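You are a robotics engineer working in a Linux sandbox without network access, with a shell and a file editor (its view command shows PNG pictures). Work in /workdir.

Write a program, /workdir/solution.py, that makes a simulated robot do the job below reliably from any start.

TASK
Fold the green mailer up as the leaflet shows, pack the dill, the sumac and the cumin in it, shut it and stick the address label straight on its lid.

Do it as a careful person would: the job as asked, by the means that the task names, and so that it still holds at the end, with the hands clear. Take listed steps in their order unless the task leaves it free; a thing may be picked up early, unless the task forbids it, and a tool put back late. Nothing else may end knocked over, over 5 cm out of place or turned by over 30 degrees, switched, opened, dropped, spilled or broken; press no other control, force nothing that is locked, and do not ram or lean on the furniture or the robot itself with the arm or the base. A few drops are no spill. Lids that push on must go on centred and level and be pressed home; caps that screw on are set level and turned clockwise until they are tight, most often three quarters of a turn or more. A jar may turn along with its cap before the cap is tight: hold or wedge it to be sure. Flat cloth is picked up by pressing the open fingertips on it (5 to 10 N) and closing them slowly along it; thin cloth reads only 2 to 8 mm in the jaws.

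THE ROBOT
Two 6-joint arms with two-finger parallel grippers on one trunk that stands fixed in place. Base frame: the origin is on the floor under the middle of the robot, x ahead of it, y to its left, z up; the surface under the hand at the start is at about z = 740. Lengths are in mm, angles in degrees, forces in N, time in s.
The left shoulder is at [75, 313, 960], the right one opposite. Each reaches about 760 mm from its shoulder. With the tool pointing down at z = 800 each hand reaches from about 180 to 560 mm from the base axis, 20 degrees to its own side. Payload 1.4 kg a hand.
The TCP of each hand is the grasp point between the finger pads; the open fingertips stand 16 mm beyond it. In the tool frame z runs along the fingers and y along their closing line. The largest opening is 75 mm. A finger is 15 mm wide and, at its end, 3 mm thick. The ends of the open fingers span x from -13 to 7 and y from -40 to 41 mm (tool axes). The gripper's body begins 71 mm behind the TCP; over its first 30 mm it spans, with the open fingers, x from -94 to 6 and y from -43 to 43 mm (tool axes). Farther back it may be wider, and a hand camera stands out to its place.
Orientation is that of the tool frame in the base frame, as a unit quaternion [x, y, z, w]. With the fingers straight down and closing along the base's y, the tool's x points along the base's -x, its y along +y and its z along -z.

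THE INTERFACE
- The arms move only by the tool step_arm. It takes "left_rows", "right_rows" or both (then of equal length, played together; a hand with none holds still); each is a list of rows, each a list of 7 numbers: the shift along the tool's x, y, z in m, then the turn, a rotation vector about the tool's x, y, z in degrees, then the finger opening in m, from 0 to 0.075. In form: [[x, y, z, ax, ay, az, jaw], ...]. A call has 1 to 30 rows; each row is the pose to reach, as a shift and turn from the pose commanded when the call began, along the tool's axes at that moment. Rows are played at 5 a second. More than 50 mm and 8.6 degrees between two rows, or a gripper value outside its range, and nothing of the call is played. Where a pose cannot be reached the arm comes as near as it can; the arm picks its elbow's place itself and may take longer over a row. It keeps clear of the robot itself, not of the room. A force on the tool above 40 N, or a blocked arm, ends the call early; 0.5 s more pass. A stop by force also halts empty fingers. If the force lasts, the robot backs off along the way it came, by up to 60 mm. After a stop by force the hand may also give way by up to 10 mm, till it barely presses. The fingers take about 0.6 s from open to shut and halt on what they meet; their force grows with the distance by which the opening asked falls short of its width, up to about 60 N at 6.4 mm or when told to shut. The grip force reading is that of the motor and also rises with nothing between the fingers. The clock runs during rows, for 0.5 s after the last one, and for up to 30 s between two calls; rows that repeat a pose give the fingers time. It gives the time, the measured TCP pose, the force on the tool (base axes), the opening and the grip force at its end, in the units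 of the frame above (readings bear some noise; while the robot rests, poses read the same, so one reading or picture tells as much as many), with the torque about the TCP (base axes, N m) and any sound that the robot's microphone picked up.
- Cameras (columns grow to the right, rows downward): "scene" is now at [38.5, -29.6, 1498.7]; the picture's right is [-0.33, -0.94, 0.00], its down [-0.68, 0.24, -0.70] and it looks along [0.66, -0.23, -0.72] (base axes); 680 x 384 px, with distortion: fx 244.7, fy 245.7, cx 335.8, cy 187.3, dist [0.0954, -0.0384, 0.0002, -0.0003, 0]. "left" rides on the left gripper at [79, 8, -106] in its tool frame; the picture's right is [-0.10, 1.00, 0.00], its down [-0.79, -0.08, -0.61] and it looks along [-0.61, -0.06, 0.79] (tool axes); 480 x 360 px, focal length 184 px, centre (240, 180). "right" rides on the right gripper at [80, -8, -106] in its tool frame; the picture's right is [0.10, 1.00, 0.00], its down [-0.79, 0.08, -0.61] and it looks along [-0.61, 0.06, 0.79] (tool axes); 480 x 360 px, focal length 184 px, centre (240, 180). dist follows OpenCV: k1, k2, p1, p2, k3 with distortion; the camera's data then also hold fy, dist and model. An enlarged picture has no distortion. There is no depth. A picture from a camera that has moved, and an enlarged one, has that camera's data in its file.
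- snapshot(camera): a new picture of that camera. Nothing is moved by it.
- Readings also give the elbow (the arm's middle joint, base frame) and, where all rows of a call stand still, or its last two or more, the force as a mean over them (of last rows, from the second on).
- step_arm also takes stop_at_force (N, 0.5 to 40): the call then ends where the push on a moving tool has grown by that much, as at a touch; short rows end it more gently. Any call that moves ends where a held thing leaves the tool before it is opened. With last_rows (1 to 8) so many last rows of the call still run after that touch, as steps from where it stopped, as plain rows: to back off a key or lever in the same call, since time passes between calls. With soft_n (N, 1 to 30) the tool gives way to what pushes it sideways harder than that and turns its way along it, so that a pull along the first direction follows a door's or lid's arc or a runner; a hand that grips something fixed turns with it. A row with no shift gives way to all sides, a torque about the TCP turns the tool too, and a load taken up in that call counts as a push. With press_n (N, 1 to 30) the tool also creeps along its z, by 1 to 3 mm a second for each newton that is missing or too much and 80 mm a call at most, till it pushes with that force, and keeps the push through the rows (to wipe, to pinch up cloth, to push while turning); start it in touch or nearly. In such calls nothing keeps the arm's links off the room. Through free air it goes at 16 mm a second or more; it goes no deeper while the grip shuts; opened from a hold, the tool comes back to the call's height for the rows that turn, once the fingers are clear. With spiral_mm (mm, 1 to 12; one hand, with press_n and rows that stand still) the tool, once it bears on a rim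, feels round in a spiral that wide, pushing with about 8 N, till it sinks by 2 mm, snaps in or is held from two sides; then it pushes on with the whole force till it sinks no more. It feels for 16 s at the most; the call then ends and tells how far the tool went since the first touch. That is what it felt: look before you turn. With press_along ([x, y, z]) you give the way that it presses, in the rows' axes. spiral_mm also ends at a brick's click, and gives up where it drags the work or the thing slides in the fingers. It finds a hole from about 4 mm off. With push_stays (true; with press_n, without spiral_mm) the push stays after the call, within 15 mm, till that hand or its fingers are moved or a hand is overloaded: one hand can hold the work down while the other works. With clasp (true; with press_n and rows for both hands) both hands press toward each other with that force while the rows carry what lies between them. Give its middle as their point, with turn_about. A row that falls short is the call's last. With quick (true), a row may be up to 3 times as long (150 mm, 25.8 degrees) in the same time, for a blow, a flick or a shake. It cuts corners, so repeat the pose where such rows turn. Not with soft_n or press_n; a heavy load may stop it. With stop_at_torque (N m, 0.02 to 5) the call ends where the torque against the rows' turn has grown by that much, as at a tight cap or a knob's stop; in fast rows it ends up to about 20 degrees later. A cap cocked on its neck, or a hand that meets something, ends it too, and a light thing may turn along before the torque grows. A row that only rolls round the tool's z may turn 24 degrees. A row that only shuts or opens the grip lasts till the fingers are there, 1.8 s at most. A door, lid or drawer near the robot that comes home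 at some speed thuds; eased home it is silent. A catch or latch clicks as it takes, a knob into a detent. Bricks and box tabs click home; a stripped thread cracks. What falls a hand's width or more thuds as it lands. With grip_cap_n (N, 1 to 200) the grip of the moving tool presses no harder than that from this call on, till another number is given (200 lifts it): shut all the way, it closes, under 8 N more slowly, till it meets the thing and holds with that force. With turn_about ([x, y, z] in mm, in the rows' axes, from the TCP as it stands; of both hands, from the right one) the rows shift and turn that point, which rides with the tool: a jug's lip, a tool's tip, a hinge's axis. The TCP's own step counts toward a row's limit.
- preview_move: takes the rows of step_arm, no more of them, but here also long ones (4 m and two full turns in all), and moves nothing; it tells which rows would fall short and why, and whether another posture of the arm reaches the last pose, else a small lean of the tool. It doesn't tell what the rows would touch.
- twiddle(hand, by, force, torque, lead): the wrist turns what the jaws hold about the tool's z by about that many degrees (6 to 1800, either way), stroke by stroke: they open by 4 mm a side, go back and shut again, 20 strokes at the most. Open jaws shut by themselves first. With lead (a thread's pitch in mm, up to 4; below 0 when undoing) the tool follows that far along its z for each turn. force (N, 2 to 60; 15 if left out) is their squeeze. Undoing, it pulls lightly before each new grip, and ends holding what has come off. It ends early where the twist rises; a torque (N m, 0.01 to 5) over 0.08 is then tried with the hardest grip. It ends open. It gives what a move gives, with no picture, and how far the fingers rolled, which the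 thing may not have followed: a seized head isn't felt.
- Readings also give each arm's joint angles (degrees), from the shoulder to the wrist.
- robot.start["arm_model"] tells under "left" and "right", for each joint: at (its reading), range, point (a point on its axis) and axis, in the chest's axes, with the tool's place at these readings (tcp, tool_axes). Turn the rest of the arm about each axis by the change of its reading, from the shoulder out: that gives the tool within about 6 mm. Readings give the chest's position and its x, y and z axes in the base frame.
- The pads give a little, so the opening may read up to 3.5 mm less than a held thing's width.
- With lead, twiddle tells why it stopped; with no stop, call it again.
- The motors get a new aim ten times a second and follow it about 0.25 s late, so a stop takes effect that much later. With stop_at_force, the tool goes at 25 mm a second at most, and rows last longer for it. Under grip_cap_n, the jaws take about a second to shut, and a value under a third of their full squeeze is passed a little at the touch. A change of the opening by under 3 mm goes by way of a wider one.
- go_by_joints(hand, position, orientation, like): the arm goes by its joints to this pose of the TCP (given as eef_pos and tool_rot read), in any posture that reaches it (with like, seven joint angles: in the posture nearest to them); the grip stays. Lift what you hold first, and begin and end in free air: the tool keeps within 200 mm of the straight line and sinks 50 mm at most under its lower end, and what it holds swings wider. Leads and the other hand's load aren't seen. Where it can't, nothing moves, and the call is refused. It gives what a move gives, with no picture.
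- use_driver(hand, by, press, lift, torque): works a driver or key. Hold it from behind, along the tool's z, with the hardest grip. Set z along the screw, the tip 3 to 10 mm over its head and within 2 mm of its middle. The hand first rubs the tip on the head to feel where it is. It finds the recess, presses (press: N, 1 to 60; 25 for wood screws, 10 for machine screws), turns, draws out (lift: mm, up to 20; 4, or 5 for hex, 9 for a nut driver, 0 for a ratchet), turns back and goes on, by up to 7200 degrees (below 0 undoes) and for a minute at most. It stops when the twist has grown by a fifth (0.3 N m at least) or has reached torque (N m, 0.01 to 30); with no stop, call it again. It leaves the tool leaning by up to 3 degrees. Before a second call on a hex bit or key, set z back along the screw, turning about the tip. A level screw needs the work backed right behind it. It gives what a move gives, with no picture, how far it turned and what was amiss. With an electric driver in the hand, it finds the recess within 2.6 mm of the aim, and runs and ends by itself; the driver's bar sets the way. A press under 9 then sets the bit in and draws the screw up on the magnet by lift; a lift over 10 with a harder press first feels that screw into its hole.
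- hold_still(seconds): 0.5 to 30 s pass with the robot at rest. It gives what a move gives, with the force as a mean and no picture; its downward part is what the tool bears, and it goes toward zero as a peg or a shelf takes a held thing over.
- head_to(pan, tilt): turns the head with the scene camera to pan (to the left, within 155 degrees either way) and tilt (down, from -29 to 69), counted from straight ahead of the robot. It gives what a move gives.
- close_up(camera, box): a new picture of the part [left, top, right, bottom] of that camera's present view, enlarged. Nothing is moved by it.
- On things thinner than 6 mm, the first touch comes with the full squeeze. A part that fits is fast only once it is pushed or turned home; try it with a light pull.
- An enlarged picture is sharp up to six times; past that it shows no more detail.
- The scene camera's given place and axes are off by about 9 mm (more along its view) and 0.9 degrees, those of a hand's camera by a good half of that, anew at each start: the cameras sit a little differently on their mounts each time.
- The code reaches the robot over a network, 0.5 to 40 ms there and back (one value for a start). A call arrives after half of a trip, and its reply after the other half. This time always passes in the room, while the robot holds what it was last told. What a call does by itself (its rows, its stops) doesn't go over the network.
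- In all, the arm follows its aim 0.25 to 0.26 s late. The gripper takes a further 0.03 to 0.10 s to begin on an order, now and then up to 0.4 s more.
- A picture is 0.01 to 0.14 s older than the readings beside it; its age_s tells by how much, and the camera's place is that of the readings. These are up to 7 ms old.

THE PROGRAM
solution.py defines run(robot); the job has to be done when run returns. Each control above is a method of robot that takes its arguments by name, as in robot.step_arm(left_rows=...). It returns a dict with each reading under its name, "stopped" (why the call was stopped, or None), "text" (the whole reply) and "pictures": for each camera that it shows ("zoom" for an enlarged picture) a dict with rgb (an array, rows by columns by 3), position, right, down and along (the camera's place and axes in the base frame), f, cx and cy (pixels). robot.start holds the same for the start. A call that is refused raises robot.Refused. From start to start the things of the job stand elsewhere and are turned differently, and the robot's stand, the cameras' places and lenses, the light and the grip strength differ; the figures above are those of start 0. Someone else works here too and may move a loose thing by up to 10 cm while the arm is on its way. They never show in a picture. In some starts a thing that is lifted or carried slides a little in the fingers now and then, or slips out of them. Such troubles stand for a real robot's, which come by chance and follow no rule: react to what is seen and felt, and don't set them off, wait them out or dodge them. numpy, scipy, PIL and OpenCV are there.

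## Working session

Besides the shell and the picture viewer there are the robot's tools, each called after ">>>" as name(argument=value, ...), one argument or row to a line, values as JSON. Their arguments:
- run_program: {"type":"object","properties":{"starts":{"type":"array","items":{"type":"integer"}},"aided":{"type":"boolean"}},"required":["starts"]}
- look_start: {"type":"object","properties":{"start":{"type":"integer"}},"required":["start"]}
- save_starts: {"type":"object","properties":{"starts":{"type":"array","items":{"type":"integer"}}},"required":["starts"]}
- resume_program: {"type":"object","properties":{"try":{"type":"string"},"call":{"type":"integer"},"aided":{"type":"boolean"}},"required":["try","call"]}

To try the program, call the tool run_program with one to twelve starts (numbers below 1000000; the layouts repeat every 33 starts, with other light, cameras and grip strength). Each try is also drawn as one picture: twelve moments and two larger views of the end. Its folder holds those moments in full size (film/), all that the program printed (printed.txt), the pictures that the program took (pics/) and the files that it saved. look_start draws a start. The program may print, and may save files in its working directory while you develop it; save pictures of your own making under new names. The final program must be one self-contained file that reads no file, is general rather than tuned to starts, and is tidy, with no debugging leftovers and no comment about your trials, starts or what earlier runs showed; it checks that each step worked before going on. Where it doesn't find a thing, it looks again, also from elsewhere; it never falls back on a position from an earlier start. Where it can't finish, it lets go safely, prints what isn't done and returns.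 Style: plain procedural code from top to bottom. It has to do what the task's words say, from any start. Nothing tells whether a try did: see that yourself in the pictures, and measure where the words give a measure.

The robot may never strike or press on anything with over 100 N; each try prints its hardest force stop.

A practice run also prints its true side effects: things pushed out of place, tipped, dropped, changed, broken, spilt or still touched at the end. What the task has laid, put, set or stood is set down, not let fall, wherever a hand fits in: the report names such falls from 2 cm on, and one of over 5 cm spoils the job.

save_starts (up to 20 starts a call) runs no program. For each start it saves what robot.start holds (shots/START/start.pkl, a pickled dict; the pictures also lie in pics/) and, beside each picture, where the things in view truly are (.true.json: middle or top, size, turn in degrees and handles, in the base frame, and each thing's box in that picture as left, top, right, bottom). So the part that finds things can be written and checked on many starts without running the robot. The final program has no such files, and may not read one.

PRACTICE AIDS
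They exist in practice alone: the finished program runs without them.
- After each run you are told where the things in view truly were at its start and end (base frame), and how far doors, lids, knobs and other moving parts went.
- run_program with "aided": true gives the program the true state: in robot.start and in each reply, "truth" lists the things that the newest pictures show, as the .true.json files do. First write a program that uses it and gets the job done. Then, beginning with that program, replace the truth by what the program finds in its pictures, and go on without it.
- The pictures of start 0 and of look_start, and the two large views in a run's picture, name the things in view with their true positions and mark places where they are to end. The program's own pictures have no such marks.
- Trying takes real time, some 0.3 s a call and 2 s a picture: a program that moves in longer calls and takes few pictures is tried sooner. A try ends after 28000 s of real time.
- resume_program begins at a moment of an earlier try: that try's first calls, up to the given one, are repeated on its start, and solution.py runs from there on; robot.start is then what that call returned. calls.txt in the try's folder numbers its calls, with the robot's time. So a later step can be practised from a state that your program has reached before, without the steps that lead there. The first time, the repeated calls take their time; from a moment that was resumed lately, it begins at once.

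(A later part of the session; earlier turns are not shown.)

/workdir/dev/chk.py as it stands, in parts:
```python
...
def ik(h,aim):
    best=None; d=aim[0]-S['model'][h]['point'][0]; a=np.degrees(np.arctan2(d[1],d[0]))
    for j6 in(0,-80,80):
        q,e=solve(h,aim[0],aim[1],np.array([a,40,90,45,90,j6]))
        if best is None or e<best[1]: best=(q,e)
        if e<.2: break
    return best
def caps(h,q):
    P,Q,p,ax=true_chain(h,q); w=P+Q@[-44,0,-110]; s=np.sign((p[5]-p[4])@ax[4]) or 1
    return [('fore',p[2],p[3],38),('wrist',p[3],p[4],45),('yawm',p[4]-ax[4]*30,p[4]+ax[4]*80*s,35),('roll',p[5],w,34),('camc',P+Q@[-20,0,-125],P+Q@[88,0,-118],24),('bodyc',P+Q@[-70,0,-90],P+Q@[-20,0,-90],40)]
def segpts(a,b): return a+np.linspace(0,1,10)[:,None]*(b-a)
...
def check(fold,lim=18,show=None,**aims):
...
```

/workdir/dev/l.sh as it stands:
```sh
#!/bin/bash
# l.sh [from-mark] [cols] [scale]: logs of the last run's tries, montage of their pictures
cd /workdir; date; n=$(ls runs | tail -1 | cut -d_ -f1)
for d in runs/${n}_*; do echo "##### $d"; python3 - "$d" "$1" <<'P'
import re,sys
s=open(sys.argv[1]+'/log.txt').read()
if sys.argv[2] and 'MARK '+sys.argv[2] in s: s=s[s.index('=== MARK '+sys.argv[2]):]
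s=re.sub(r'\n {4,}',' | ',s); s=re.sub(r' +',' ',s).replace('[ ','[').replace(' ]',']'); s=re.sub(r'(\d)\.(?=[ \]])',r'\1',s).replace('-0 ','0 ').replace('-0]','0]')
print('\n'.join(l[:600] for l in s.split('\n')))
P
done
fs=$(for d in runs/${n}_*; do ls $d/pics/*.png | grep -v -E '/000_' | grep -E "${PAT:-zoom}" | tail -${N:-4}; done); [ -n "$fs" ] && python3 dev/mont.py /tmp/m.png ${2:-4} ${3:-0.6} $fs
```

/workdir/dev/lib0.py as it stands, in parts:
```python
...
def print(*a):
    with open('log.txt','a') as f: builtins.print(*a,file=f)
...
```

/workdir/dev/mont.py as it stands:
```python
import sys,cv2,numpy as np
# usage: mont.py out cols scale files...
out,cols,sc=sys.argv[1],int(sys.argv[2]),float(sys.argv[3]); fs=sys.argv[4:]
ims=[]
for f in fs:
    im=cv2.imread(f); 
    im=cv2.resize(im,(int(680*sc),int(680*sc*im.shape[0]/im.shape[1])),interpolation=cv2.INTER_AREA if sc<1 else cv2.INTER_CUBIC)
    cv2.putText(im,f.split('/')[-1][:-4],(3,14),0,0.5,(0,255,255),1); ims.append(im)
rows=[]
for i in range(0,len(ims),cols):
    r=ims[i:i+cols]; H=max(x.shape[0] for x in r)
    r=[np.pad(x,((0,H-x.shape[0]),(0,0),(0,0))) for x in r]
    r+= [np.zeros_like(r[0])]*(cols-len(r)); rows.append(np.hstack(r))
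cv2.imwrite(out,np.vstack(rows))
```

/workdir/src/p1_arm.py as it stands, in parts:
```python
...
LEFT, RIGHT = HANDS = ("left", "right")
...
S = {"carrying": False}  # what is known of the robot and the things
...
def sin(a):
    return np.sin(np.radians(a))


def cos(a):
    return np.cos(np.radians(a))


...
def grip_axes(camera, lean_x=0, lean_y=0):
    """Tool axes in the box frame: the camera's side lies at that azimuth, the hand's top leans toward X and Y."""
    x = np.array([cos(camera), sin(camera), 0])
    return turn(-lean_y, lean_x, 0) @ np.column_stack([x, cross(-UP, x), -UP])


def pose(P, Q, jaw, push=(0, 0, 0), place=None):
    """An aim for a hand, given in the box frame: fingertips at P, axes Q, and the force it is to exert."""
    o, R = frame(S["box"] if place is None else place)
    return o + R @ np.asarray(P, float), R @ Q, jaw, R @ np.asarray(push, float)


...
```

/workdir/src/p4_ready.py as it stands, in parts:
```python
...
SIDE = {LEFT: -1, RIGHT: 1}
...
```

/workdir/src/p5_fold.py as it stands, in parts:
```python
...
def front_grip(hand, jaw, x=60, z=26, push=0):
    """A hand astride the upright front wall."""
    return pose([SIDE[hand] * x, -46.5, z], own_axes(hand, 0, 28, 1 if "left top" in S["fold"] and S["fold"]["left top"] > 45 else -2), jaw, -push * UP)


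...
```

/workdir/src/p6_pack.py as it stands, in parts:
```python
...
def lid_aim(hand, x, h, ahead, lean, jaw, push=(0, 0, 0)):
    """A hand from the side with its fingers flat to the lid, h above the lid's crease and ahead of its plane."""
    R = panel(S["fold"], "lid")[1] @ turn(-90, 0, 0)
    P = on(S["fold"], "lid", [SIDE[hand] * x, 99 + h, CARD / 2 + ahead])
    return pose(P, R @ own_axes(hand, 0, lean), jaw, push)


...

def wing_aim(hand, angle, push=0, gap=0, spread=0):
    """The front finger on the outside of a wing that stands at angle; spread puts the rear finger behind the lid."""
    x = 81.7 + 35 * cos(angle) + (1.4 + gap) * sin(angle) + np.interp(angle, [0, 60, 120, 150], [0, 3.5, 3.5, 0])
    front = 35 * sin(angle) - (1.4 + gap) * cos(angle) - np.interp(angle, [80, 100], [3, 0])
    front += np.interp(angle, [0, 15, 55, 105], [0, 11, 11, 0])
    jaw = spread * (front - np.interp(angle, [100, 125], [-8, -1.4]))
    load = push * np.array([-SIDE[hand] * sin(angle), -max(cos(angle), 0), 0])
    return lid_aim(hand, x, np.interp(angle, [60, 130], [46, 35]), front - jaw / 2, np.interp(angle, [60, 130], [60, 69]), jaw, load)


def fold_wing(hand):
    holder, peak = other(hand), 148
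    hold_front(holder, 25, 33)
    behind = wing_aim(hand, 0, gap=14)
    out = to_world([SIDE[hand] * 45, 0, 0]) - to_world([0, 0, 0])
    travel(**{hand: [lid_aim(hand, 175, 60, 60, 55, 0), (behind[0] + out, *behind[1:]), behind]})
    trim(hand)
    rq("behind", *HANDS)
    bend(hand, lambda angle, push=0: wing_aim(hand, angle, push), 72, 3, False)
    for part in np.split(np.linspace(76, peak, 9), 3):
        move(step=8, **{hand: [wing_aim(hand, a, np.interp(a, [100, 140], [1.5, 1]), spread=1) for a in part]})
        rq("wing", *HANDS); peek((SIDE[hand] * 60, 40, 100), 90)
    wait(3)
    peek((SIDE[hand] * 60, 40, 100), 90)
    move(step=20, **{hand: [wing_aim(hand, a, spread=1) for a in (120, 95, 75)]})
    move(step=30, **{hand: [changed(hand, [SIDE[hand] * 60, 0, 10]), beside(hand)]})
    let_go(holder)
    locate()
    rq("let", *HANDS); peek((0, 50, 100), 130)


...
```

>>> resume_program(
  try="046_start27",
  call=273,
  aided=true,
)

```text
start 27: the program ran to its end; ended at 647 s after 145 calls; force stops 0; side effects: none; picture: runs/055_start27/film.png
truly, at the start (base frame, mm): green mailer middle [412.0, 40.0, 741.0], turned -95.0 degrees; dill middle [583.0, 469.0, 759.0], turned 109.0 degrees; green mailer inside top [416.0, 40.0, 743.0], turned -95.0 degrees; sumac middle [503.0, 441.0, 759.0], turned 109.0 degrees; cumin middle [422.0, 414.0, 759.0], turned 109.0 degrees; address label middle [474.0, -328.0, 815.0], turned -94.0 degrees; label feeder middle [521.0, -331.0, 777.0], turned -94.0 degrees; green mailer right inner wall middle [397.0, -138.0, 741.0], turned to 0.0 degrees (shut 90.0, open 0.0); green mailer right wall top middle [399.0, -109.0, 741.0], turned to -0.0 degrees (shut 90.0, open 0.0);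 white parcel board middle [503.0, 441.0, 744.0], turned 109.0 degrees; green mailer right outer wall middle [402.0, -79.0, 741.0], turned to -0.0 degrees (shut 90.0, open 0.0); green mailer right front ear middle [332.0, -63.0, 741.0], turned to -0.0 degrees (shut 90.0, open 0.0); green mailer right back ear middle [474.0, -75.0, 741.0], turned to 0.0 degrees (shut 90.0, open 0.0)
truly, at the end (base frame, mm): green mailer middle [383.0, 28.0, 741.0], turned -76.0 degrees; dill middle [400.0, -11.0, 754.0], turned 43.0 degrees; green mailer inside top [386.0, 29.0, 743.0], turned -76.0 degrees; sumac middle [389.0, 31.0, 754.0], turned 45.0 degrees; cumin middle [380.0, 78.0, 754.0], turned 45.0 degrees; address label middle [474.0, -328.0, 815.0], turned -94.0 degrees; green mailer right lid wing middle [418.0, -67.0, 824.0], turned to -4.5 degrees (shut 90.0, open 0.0); green mailer right wall top middle [405.0, -60.0, 794.0], turned to 94.9 degrees (shut 90.0, open 0.0); green mailer right front ear middle [377.0, -67.0, 768.0], turned to 89.3 degrees (shut 90.0, open 0.0); green mailer right outer wall middle [406.0, -63.0, 768.0], turned to 89.5 degrees (shut 90.0, open 0.0); green mailer left lid wing middle [368.0, 128.0, 824.0], turned to -4.7 degrees (shut 90.0, open 0.0); green mailer right inner wall middle [404.0, -56.0, 768.0], turned to 84.3 degrees (shut 90.0, open 0.0); green mailer left wall top middle [360.0, 115.0, 794.0], turned to 94.8 degrees (shut 90.0, open 0.0); green mailer tuck flap middle [337.0, 16.0, 843.0], turned to 55.5 degrees (shut 90.0, open 0.0); green mailer left outer wall middle [359.0, 118.0, 768.0], turned to 89.5 degrees (shut 90.0, open 0.0); green mailer left front ear middle [332.0, 108.0, 768.0], turned to 89.3 degrees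 (shut 90.0, open 0.0)
truly, parts that move: green mailer right inner wall turns from 90 (shut) to 0 (open) degrees: 0 at the start, 0 to 98.8 on the way, 84.3 at the end; green mailer right wall top turns from 90 (shut) to 0 (open) degrees: -0 at the start, -0 to 94.9 on the way, 94.9 at the end; green mailer right outer wall turns from 90 (shut) to 0 (open) degrees: -0 at the start, -0 to 89.5 on the way, 89.5 at the end; green mailer right front ear turns from 90 (shut) to 0 (open) degrees: -0 at the start, -0 to 89.4 on the way, 89.3 at the end; green mailer right back ear turns from 90 (shut) to 0 (open) degrees: 0 at the start, 0 to 0 on the way, 0 at the end; green mailer left wall top turns from 90 (shut) to 0 (open) degrees: 82.3 at the start, 82.2 to 94.9 on the way, 94.8 at the end; green mailer left outer wall turns from 90 (shut) to 0 (open) degrees: 89.4 at the start, 89.4 to 89.5 on the way, 89.5 at the end; green mailer left lid wing turns from 90 (shut) to 0 (open) degrees: 0.1 at the start, -23.8 to 79.8 on the way, -4.7 at the end
```

```bash
cd /workdir && N=15 dev/l.sh "" 5 0.45 | sed 's/op2\.[0-9] g5[0-9]//g; s/| off\[[-0-9 ]*\]//g' | cut -c1-220 | sed '1,/MARK left_wing/{/ let /!d}'
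```

```text
#306 t491 let L[-178 -25 115] e[3 -1 0] F[-1 4 0] op40.2 g0 R[157 -44 173] e[3 -3 -1] F[0 4 1] | lid=-3 tuck=72 box[403 29 -86]
#337 t524 let L[-107 -52 112] e[-3 -5 -1] F[2 3 0] op39.4 g0 R[181 -22 115] e[0 -3 0] F[0 1 0] op40.8 g0 | rwg=29 tuck=69
#368 t558 let L[-180 -18 113] e[1 -8 -2] F[-1 1 -2] op40.7 g0 R[106 -46 112] e[3 -4 -1] F[-1 3 -1] op39.6 g0 | lwg=29 tuck=58 box[397 29 -84]
#374 t566 ready R[-15 40 141] e[0 -3 -6] F[1 -3 7] | lid=6 tuck=64
#377 t576 lid R[-16 -46 77] e[-1 -2 0] F[0 -1 4] | rwt=95 liw=84 lwt=95 lwg=-15 lid=75 rwg=-15 box[386 33 -83] off[-4 -11 1] 
#380 t580 let R[107 -33 154] e[-2 2 2] F[1 3 -1] | riw=84 lwg=-1 lid=43 rwg=-1
=== MARK lower_lid 381 t580
#386 t591 ready L[1 57 30] e[1 2 0] F[0 3 0] op60.3 g0 R[5 -56 123] e[0 0 1] F[0 -1 2]
#388 t593 steer [0 0.5 -0.5] [0 0 0] L[1 55 30] e[1 2 0] F[1 3 -2] op60.3 g0 R[6 -57 89] e[1 0 0] F[0 0 4] | lid=51 tuck=80
#390 t594 steer [0 1.3 -0.8] [0 0.2 0.1] L[2 54 31] e[2 1 1] F[-1 -2 -1] op60.3 g0 R[6 -52 86] e[1 2 2] F[1 -3 3] | tuck=87
#392 t596 steer [0 2 -0.9] [-0.3 0.3 -0.2] L[1 53 30] e[1 0 0] F[-1 1 -1] op60.3 g1 R[5 -50 80] e[0 -1 1] F[3 -3 4] | tuck=95
#394 t597 steer [0 2.7 -1.1] [-0.2 0.3 -0.4] L[1 53 30] e[1 0 0] F[3 6 -2] op60.3 g0 R[5 -42 76] e[0 1 1] F[2 -5 3] | tuck=106
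#396 t598 steer [0 3.4 -1.3] [-0.4 0.3 -0.5] L[0 52 30] e[0 -1 0] F[0 1 0] op60.3 g0 R[5 -35 74] e[0 2 2] F[0 -5 3] | tuck=116
#398 t599 steer [0 3.6 -1.3] [-0.7 0.3 -0.8] L[0 52 30] e[0 -1 0] F[0 2 0] op60.3 g0 R[5 -35 72] e[0 0 0] F[0 -3 3] | lid=52
#400 t600 steer [0 3.8 -1.3] [-0.8 0.4 -0.9] L[0 52 30] e[0 -1 0] F[2 5 -1] op60.2 g1 R[7 -37 64] e[2 -1 -1] F[0 -1 3] | lid=45 tuck=110
#402 t601 steer [0 4.1 -1.3] [-0.7 0.7 -0.7] L[0 51 30] e[0 -2 0] F[2 4 -2] op60.6 g1 R[6 -36 58] e[1 1 0] F[1 -1 3] | lid=49 tuck=112
#404 t602 steer [0 4.2 -1.3] [-0.9 0.8 -0.7] L[-1 51 30] e[-1 -2 0] F[-1 0 -1] op60.6 g0 R[5 -35 54] e[0 3 3] F[2 -2 5]  
#406 t604 steer [0 4 -1.2] [-1.4 0.8 -1.2] L[-1 51 31] e[-1 -2 1] F[1 5 2] op60.6 g0 R[3 -34 53] e[-2 5 6] F[2 -4 4] r[2 1 0] | tuck=114 off[-1 -1 2] 
#409 t609 away L[-184 -18 162] e[-3 -8 -3] F[1 3 2] op40.7 g0 R[63 -73 93] e[3 -3 -4] F[-1 2 -1] | fw=85 lid=43 tuck=72 box[385 32 -80]
=== MARK steer_tuck 410 t609
#412 t619 home R[-17 -45 61] e[-2 1 4] F[2 -1 11] | lwg=-24 lid=85 tuck=32
#415 t627 free R[167 -39 118] e[-2 -3 3] F[1 5 0] op40.0 g0 | lwg=-5 rwg=-4 tuck=56 box[391 24 -76]
{'riw': 84.3, 'rwt': 94.9, 'row': 89.5, 'rfe': 89.3, 'rbe': 89.3, 'liw': 84.4, 'lwt': 94.8, 'lfe': 89.3, 'low': 89.5, 'lbe': 89.3, 'bw': 91.5, 'fw': 84.8, 'lwg': -4.7, 'lid': 85.2, 'rwg': -4.5, 'tuck': 55.5}
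{'riw': 84.3, 'rwt': 94.9, 'row': 89.5, 'rfe': 89.3, 'rbe': 89.3, 'liw': 84.4, 'lwt': 94.8, 'lfe': 89.3, 'low': 89.5, 'lbe': 89.3, 'bw': 91.5, 'fw': 84.8, 'lwg': -4.7, 'lid': 85.2, 'rwg': -4.5, 'tuck': 55.5}
=== MARK press_home 418 t647
```

View /tmp/m.png

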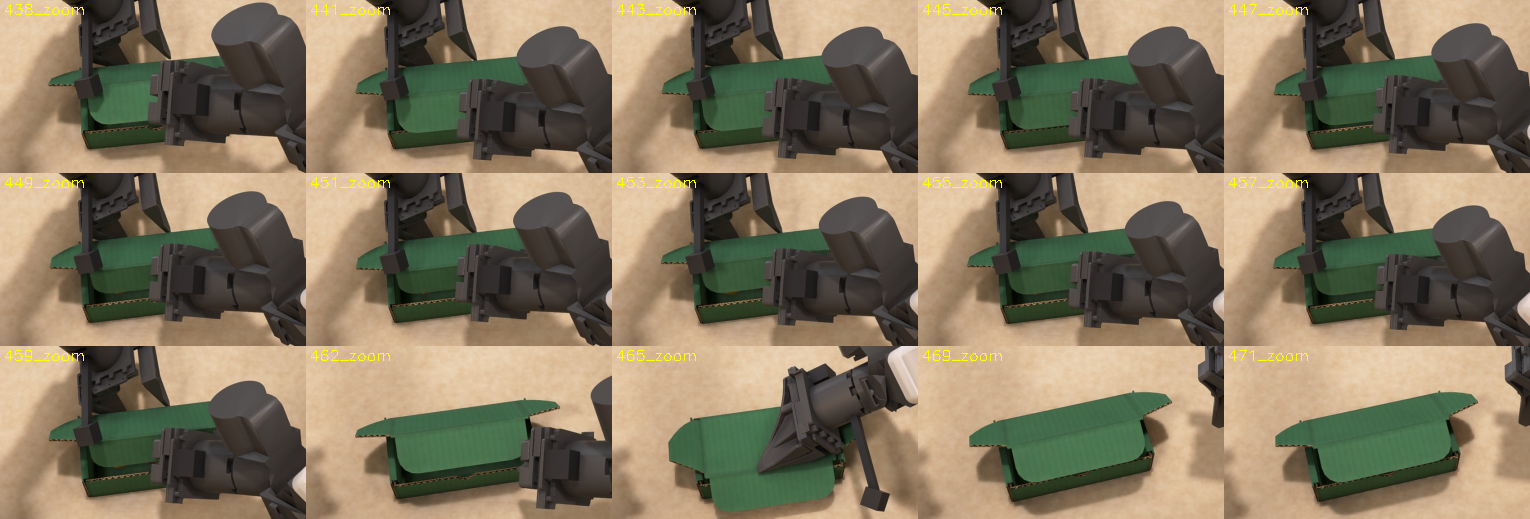

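```bash
cd /workdir && N=15 dev/l.sh "" 5 0.45 | sed 's/op2\.[0-9] g5[0-9]//g; s/| off\[[-0-9 ]*\]//g' | cut -c1-220 | sed -n '/MARK fold_tuck/,/MARK left_wing/p'; ls runs/055_start27/pics | sed -n '12,40p' | tr '\n' ' '; python3 dev/mont.py /tmp/m.png 4 0.55 $(ls runs/055_start27/pics/*zoom.png | sed -n '16,19p') $(ls runs/053_start27/pics/*zoom.png | sed -n '16,19p')
```

```text
=== MARK fold_tuck 307 t491
#313 t499 hold L[-27 -48 31] e[-2 -1 -2] F[3 3 4]  | fw=89 lid=-1
#317 t503 behind L[-28 -48 31] e[-3 -1 -2] F[3 3 4]  R[117 67 100] e[0 1 1] F[-1 5 -2]
#318 t505 bend 16 3.0 L[-28 -48 31] e[-3 -1 -2] F[1 2 4]  R[114 30 101] e[2 -3 -1] F[2 6 -1] | bw=91 rwg=18
#320 t506 bend 32 2.5 L[-28 -49 31] e[-3 -1 -2] F[0 2 4]  R[111 20 101] e[1 -2 0] F[2 6 -1] | rwg=36
#322 t507 bend 52 2.0 L[-28 -49 31] e[-3 -1 -2] F[0 1 3]  R[105 10 101] e[1 -3 0] F[2 6 -2] | rwg=56
#324 t508 bend 72 1.3 L[-28 -49 31] e[-3 -2 -2] F[0 2 4]  R[94 6 101] e[1 -3 1] F[2 4 -1] | rwg=77
#326 t511 wing L[-28 -49 31] e[-3 -2 -2] F[0 2 3]  R[82 31 98] e[-2 -2 3] F[1 -2 2] op44.5 g0 | lid=2 rwg=38
#328 t512 wing L[-28 -49 31] e[-3 -2 -2] F[2 1 4]  R[67 31 94] e[-1 -3 3] F[0 1 1] op33.3 g0
#330 t513 wing L[-28 -49 31] e[-3 -2 -2] F[1 1 3]  R[52 36 92] e[-1 -3 3] F[2 -4 2] op20.8 g0 | lid=-1 rwg=26
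#337 t524 let L[-107 -52 112] e[-3 -5 -1] F[2 3 0] op39.4 g0 R[181 -22 115] e[0 -3 0] F[0 1 0] op40.8 g0 | rwg=29 tuck=69
=== MARK right_wing 338 t524
#344 t532 hold R[27 -47 32] e[3 0 -1] F[2 -2 4] 
#348 t537 behind L[-116 64 100] e[1 0 0] F[-1 3 -1] R[27 -47 32] e[3 1 -1] F[0 0 3] 
#349 t538 bend 14 3.0 L[-114 29 97] e[-1 -2 -2] F[-1 5 -1] R[27 -47 32] e[3 0 -1] F[1 -1 6]  | lwg=19
#351 t540 bend 34 2.7 L[-112 17 98] e[0 -4 -2] F[-3 5 -1] R[27 -47 32] e[3 0 -1] F[0 0 5]  | lwg=39
#353 t541 bend 54 1.8 L[-105 7 97] e[0 -2 -2] F[-3 4 -2] R[27 -47 32] e[3 0 -1] F[1 0 6]  | lwg=58
#355 t542 bend 76 1.2 L[-92 4 96] e[1 -2 -1] F[-3 0 3] R[27 -47 32] e[3 0 -1] F[0 -1 4]  | lwg=80
#357 t544 wing L[-82 29 96] e[3 -2 2] F[0 0 1] op44.2 g0 R[27 -47 32] e[4 0 -1] F[0 0 6]  | lwg=39 lid=0
#359 t545 wing L[-67 30 92] e[1 -1 1] F[-1 0 2] op33.3 g0 R[27 -47 32] e[4 0 -1] F[0 -1 5] 
#361 t547 wing L[-51 35 90] e[2 -1 2] F[-1 -4 2] op21.7 g0 R[28 -47 32] e[4 0 -1] F[0 -1 5]  | lwg=27
#368 t558 let L[-180 -18 113] e[1 -8 -2] F[-1 1 -2] op40.7 g0 R[106 -46 112] e[3 -4 -1] F[-1 3 -1] op39.6 g0 | lwg=29 tuck=58 box[397 29 -84]
=== MARK left_wing 369 t558
338_zoom.png 340_zoom.json 340_zoom.png 342_zoom.json 342_zoom.png 344_zoom.json 344_zoom.png 346_zoom.json 346_zoom.png 349_zoom.json 349_zoom.png 351_zoom.json 351_zoom.png 355_zoom.json 355_zoom.png 367_zoom.json 367_zoom.png 369_zoom.json 369_zoom.png 372_zoom.json 372_zoom.png 374_zoom.json 374_zoom.png 376_zoom.json 376_zoom.png 378_zoom.json 378_zoom.png 380_zoom.json 380_zoom.png 
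```

View /tmp/m.png

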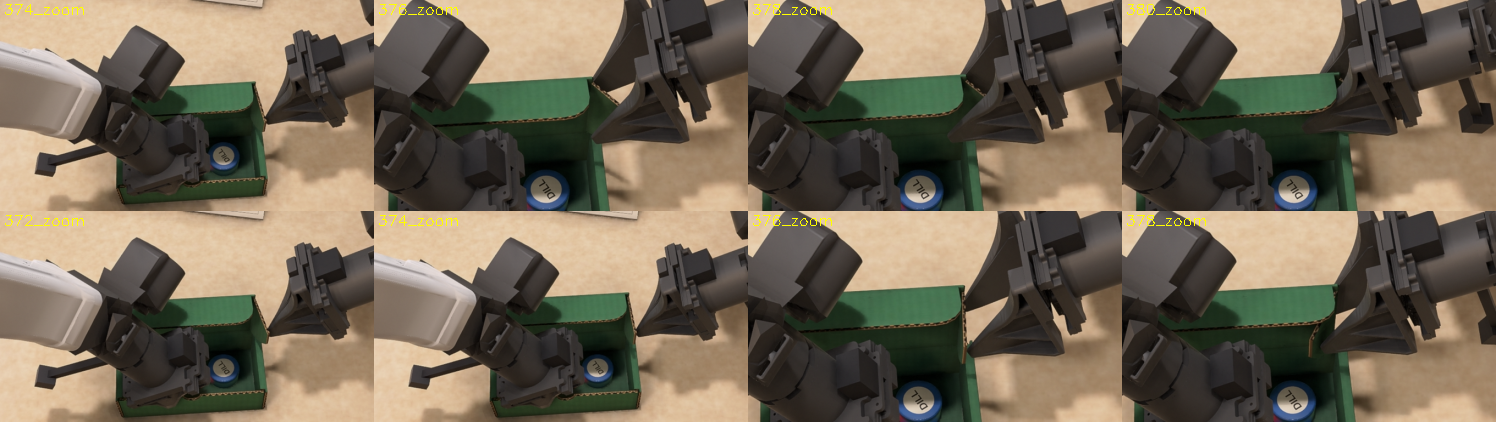

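```bash
cd /workdir && python3 - <<'E'
s=open('src/p6_pack.py').read()
a=s.index('def wing_aim'); b=s.index('def fold_wing')
new='''def wing_aim(hand, angle, push=0, gap=0):
    """The front finger on the outside of a wing that stands at angle, the rear finger behind the lid."""
    x = 81.7 + 32 * cos(angle) + (1.4 + gap) * sin(angle) + np.interp(angle, [0, 60, 120, 150], [0, 3.5, 3.5, 0])
    front = 32 * sin(angle) - (1.4 + gap) * cos(angle) + np.interp(angle, [0, 15, 50, 80, 100], [-3, 7, 7, 0, 0])
    jaw = front + np.interp(angle, [100, 125], [9, 1.4]) if angle > 100 else 41
    load = push * np.array([-SIDE[hand] * sin(angle), -max(cos(angle), 0), 0])
    return lid_aim(hand, x, np.interp(angle, [60, 130], [46, 38]), front - jaw / 2, np.interp(angle, [60, 130], [60, 69]), jaw, load)


'''
s=s[:a]+new+s[b:]
s=s.replace(", spread=1)",")").replace("lid_aim(hand, 175, 60, 60, 55, 0)","lid_aim(hand, 185, 60, 50, 55, 41)")
open('src/p6_pack.py','w').write(s)
E
cat > /tmp/c8.py <<'E'
exec(open('/workdir/dev/chk.py').read())
F={'back':90,'front':87,'lid':0,'tuck':70}
for h in HANDS: F.update({h+' outer':90,h+' top':82,h+' inner':98,h+' back ear':90,h+' front ear':90,h+' wing':0})
S['fold']=F
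for box in ([415,40,-90],[372,-40,-90]):
  S['box']=np.array(box,float)
  print([ik(h,wing_aim(h,0,gap=14))[1].round() for h in HANDS])
  for a in (0,40,80,100,125,148):
    F['right wing']=a; print(a,check(F,lim=5,left=front_grip(LEFT,0,25,33),right=wing_aim(RIGHT,a)))
E
python3 /tmp/c8.py | cut -c1-200; cat /tmp/c4.py; ls runs/004_start1/pics runs/005_start1/pics; python3 - <<'E'
import json
t=json.load(open('/workdir/shots/27/pics/000_scene.true.json'))
for x in (t['things'] if isinstance(t,dict) else t):
    if 'label' in x['name']: print(x)
E
```

```text
[np.float64(0.0), np.float64(0.0)]
0 Ltipm-fw -4, Rtipp-rwg -2, Lfinm-fw 0, Lbody-tuck 4, lroll-tuck 14
40 Ltipm-fw -4, Rtipp-rwg -2, Lfinm-fw 0, Lbody-tuck 4, lroll-tuck 14
80 Ltipm-fw -4, Rtipp-rwg -0, Lfinm-fw 0, Lbody-tuck 4, lroll-tuck 14
100 Ltipm-fw -4, Lfinm-fw 0, Rtipp-rwg 0, Lbody-tuck 4, lroll-tuck 14
125 Ltipm-fw -4, Rfinm-lid -0, Rtipm-lid -0, Lfinm-fw 0, Rtipp-rwg 0, Rfinm-rwg 1, Lbody-tuck 4, lroll-tuck 14
148 Ltipm-fw -4, Rtipp-rwg -1, Rfinp-tuck -0, Rfinm-lid -0, Rtipm-lid -0, Lfinm-fw 0, Rfinm-rwg 0, Lbody-tuck 4, lroll-tuck 14
[np.float64(0.0), np.float64(0.0)]
0 Ltipm-fw -4, Rtipp-rwg -2, Lfinm-fw 0, Lbody-tuck 4, lroll-tuck 14
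40 Ltipm-fw -4, Rtipp-rwg -2, Lfinm-fw 0, Lbody-tuck 4, lroll-tuck 14
80 Ltipm-fw -4, Rtipp-rwg -0, Lfinm-fw 0, Lbody-tuck 4, lroll-tuck 14
100 Ltipm-fw -4, Lfinm-fw 0, Rtipp-rwg 0, Lbody-tuck 4, lroll-tuck 14
125 Ltipm-fw -4, Rfinm-lid -0, Rtipm-lid -0, Lfinm-fw 0, Rtipp-rwg 0, Rfinm-rwg 1, Lbody-tuck 4, lroll-tuck 14
148 Ltipm-fw -4, Rtipp-rwg -1, Rfinp-tuck -0, Rfinm-lid -0, Rtipm-lid -0, Lfinm-fw 0, Rfinm-rwg 0, Lbody-tuck 4, lroll-tuck 14
exec(open('/workdir/dev/chk.py').read())
L=pickle.load(open('/workdir/dev/layouts.pkl','rb'))
print(S['model'][RIGHT]['range'].round(0).tolist())
def plat(h,q):
    return min(np.linalg.norm(np.maximum(np.c_[P[:,0]-160,np.abs(P[:,1])-440,P[:,2]-880],0),axis=1).min()-r for n,u,v,r in caps(h,q) for P in [segpts(u,v)])
def low(h,q): return min(min(u[2],v[2])-r-740 for n,u,v,r in caps(h,q)[:4])
for P in ((785,365),(711,281),(694,366),(508,541),(336,478),(599,198),(375,286)):
    az=np.degrees(np.arctan2(313-P[1],75-P[0])); out=[]
    for lean in range(10,70,5):
        a=pose([0,0,14],grip_axes(0,lean),60,place=[P[0],P[1],az]); q,e=ik(LEFT,a)
        if e<1: out.append('%d(%.0f)'%(lean,q[2]))
    print('tin',P,*out)
for k in (22,30,24,6,3,8,21,4,7,2,10,26,13,29,18,0):
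    T=L[k]['T']['address label']; pl=[*T['centre'][:2],T['yaw']]; out=[]
    for cam in (0,180):
        ok=[]
        for lean in range(20,95,5):
            a=pose([0,-22,75],grip_axes(cam,0,-lean),20,place=pl); q,e=ik(RIGHT,a)
            if e<1 and plat(RIGHT,q)>10 and low(RIGHT,q)>5: ok.append(lean)
        out.append((cam,ok[:1],ok[-1:]))
    print(k,pl,out)
runs/004_start1/pics:
000_left.json
000_left.png
000_right.json
000_right.png
000_scene.json
000_scene.png
002_scene.json
002_scene.png
003_zoom.json
003_zoom.png
004_zoom.json
004_zoom.png
005_zoom.json
005_zoom.png
006_zoom.json
006_zoom.png
007_zoom.json
007_zoom.png
009_zoom.json
009_zoom.png
010_zoom.json
010_zoom.png
011_zoom.json
011_zoom.png

runs/005_start1/pics:
000_left.json
000_left.png
000_right.json
000_right.png
000_scene.json
000_scene.png
002_scene.json
002_scene.png
003_zoom.json
003_zoom.png
004_scene.json
004_scene.png
005_zoom.json
005_zoom.png
009_scene.json
009_scene.png
010_zoom.json
010_zoom.png
013_scene.json
013_scene.png
014_zoom.json
014_zoom.png
016_scene.json
016_scene.png
017_zoom.json
017_zoom.png
019_scene.json
019_scene.png
020_zoom.json
020_zoom.png
023_scene.json
023_scene.png
024_zoom.json
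024_zoom.png
{'name': 'address label', 'centre': [474.0, -328.0, 815.0], 'size': [50.0, 70.0, 0.0], 'yaw': -94.0, 'tilt': 0, 'foot_top_z': [815.0, 816.0], 'box': [463, 192, 486, 217]}
{'name': 'label feeder', 'centre': [521.0, -331.0, 777.0], 'size': [120.0, 118.0, 75.0], 'yaw': -94.0, 'tilt': 0, 'foot_top_z': [740.0, 815.0], 'box': [441, 172, 497, 221]}
```

```bash
cd /workdir && python3 dev/mont.py /tmp/m.png 2 1.1 runs/004_start1/pics/00{6,7,9}_zoom.png runs/004_start1/pics/01{0,1}_zoom.png runs/004_start1/pics/005_zoom.png; python3 /tmp/c4.py | tail -16
```

```text
22 [337.0, -440.0, -98.0] [(0, [20], [40]), (180, [20], [40])]
30 [342.0, -341.0, -59.0] [(0, [], []), (180, [20], [50])]
24 [344.0, -428.0, -62.0] [(0, [], []), (180, [20], [50])]
6 [371.0, -300.0, -117.0] [(0, [20], [55]), (180, [20], [25])]
3 [379.0, -282.0, -56.0] [(0, [], []), (180, [20], [70])]
8 [384.0, -281.0, -103.0] [(0, [20], [50]), (180, [20], [45])]
21 [395.0, -344.0, -117.0] [(0, [20], [65]), (180, [20], [50])]
4 [399.0, -415.0, -78.0] [(0, [], []), (180, [20], [65])]
7 [459.0, -262.0, -124.0] [(0, [20], [80]), (180, [75], [75])]
2 [457.0, -256.0, -95.0] [(0, [20], [65]), (180, [20], [60])]
10 [494.0, -193.0, -95.0] [(0, [20], [75]), (180, [20], [70])]
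26 [535.0, -222.0, -118.0] [(0, [20], [85]), (180, [70], [80])]
13 [605.0, -382.0, -55.0] [(0, [75], [85]), (180, [20], [85])]
29 [617.0, -435.0, -53.0] [(0, [80], [85]), (180, [30], [85])]
18 [458.0, -417.0, -54.0] [(0, [], []), (180, [20], [85])]
0 [453.0, -445.0, -58.0] [(0, [85], [85]), (180, [20], [85])]
```

View /tmp/m.png

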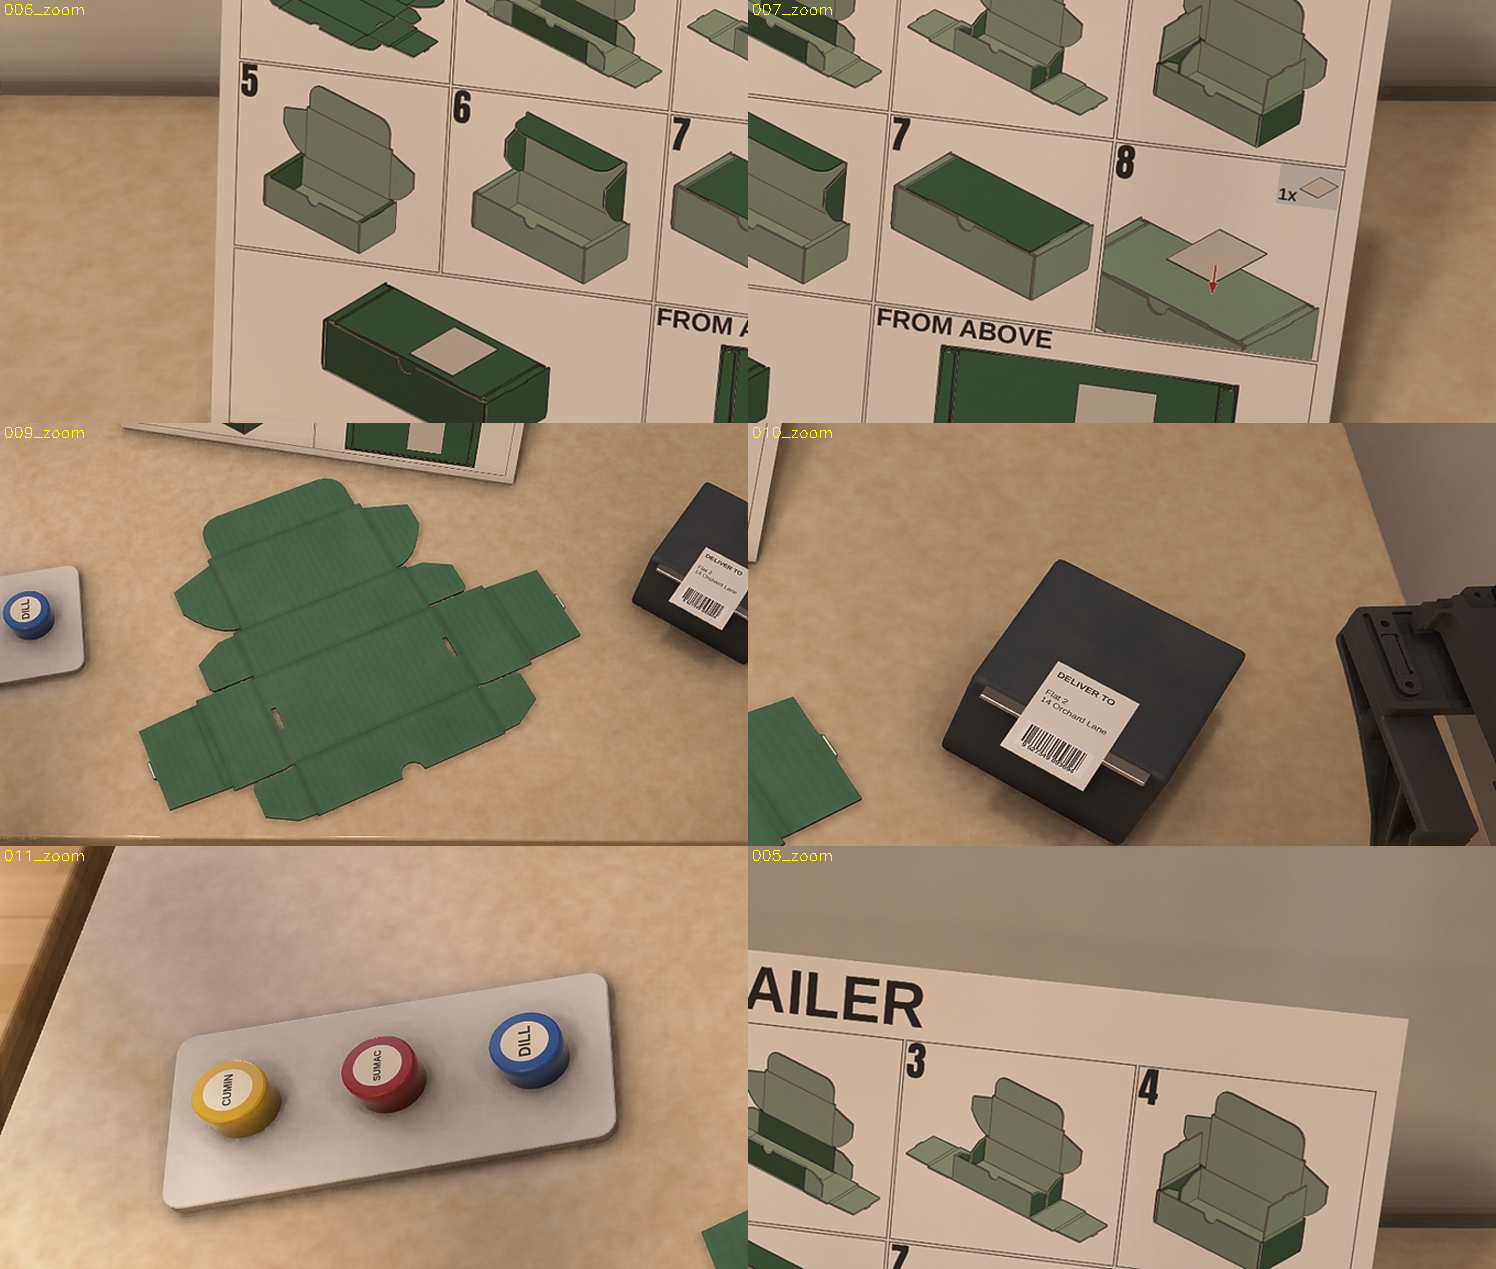

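```bash
cd /workdir && cat > /tmp/c9.py <<'E'
exec(open('/workdir/dev/chk.py').read())
def plat(h,q):
    return min(np.linalg.norm(np.maximum(np.c_[P[:,0]-160,np.abs(P[:,1])-440,P[:,2]-880],0),axis=1).min()-r for n,u,v,r in caps(h,q) for P in [segpts(u,v)])
def low(h,q): return min(min(u[2],v[2])-r-740 for n,u,v,r in caps(h,q)[:4])
for x in (390,430,470):
  for y in (-40,40):
    out=[]
    for yaw in (-100,-90,-75,-60):
      for cam in (0,180):
        ok=[]
        for lean in range(20,95,5):
            good=True
            for z in (62,100):
                a=pose([19,-25,z],grip_axes(cam,0,-lean),20,place=[x,y,yaw]); q,e=ik(RIGHT,a)
                good&= e<1 and plat(RIGHT,q)>10 and low(RIGHT,q)>5
            if good: ok.append(lean)
        out.append('%d/%d:%s'%(yaw,cam,'%d-%d'%(ok[0],ok[-1]) if ok else '-'))
    print(x,y,*out)
E
python3 /tmp/c9.py
```

```text
390 -40 -100/0:20-55 -100/180:- -90/0:20-50 -90/180:- -75/0:20-50 -75/180:20-60 -60/0:20-60 -60/180:20-60
390 40 -100/0:20-55 -100/180:- -90/0:20-50 -90/180:- -75/0:20-50 -75/180:50-60 -60/0:20-60 -60/180:20-65
430 -40 -100/0:20-70 -100/180:- -90/0:20-65 -90/180:65-65 -75/0:20-60 -75/180:20-65 -60/0:20-60 -60/180:20-65
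430 40 -100/0:20-75 -100/180:- -90/0:20-70 -90/180:- -75/0:20-65 -75/180:20-65 -60/0:20-65 -60/180:20-70
470 -40 -100/0:20-80 -100/180:75-75 -90/0:20-80 -90/180:55-75 -75/0:20-75 -75/180:20-70 -60/0:20-70 -60/180:20-70
470 40 -100/0:20-80 -100/180:80-80 -90/0:20-80 -90/180:70-80 -75/0:20-80 -75/180:20-75 -60/0:20-75 -60/180:20-75
```

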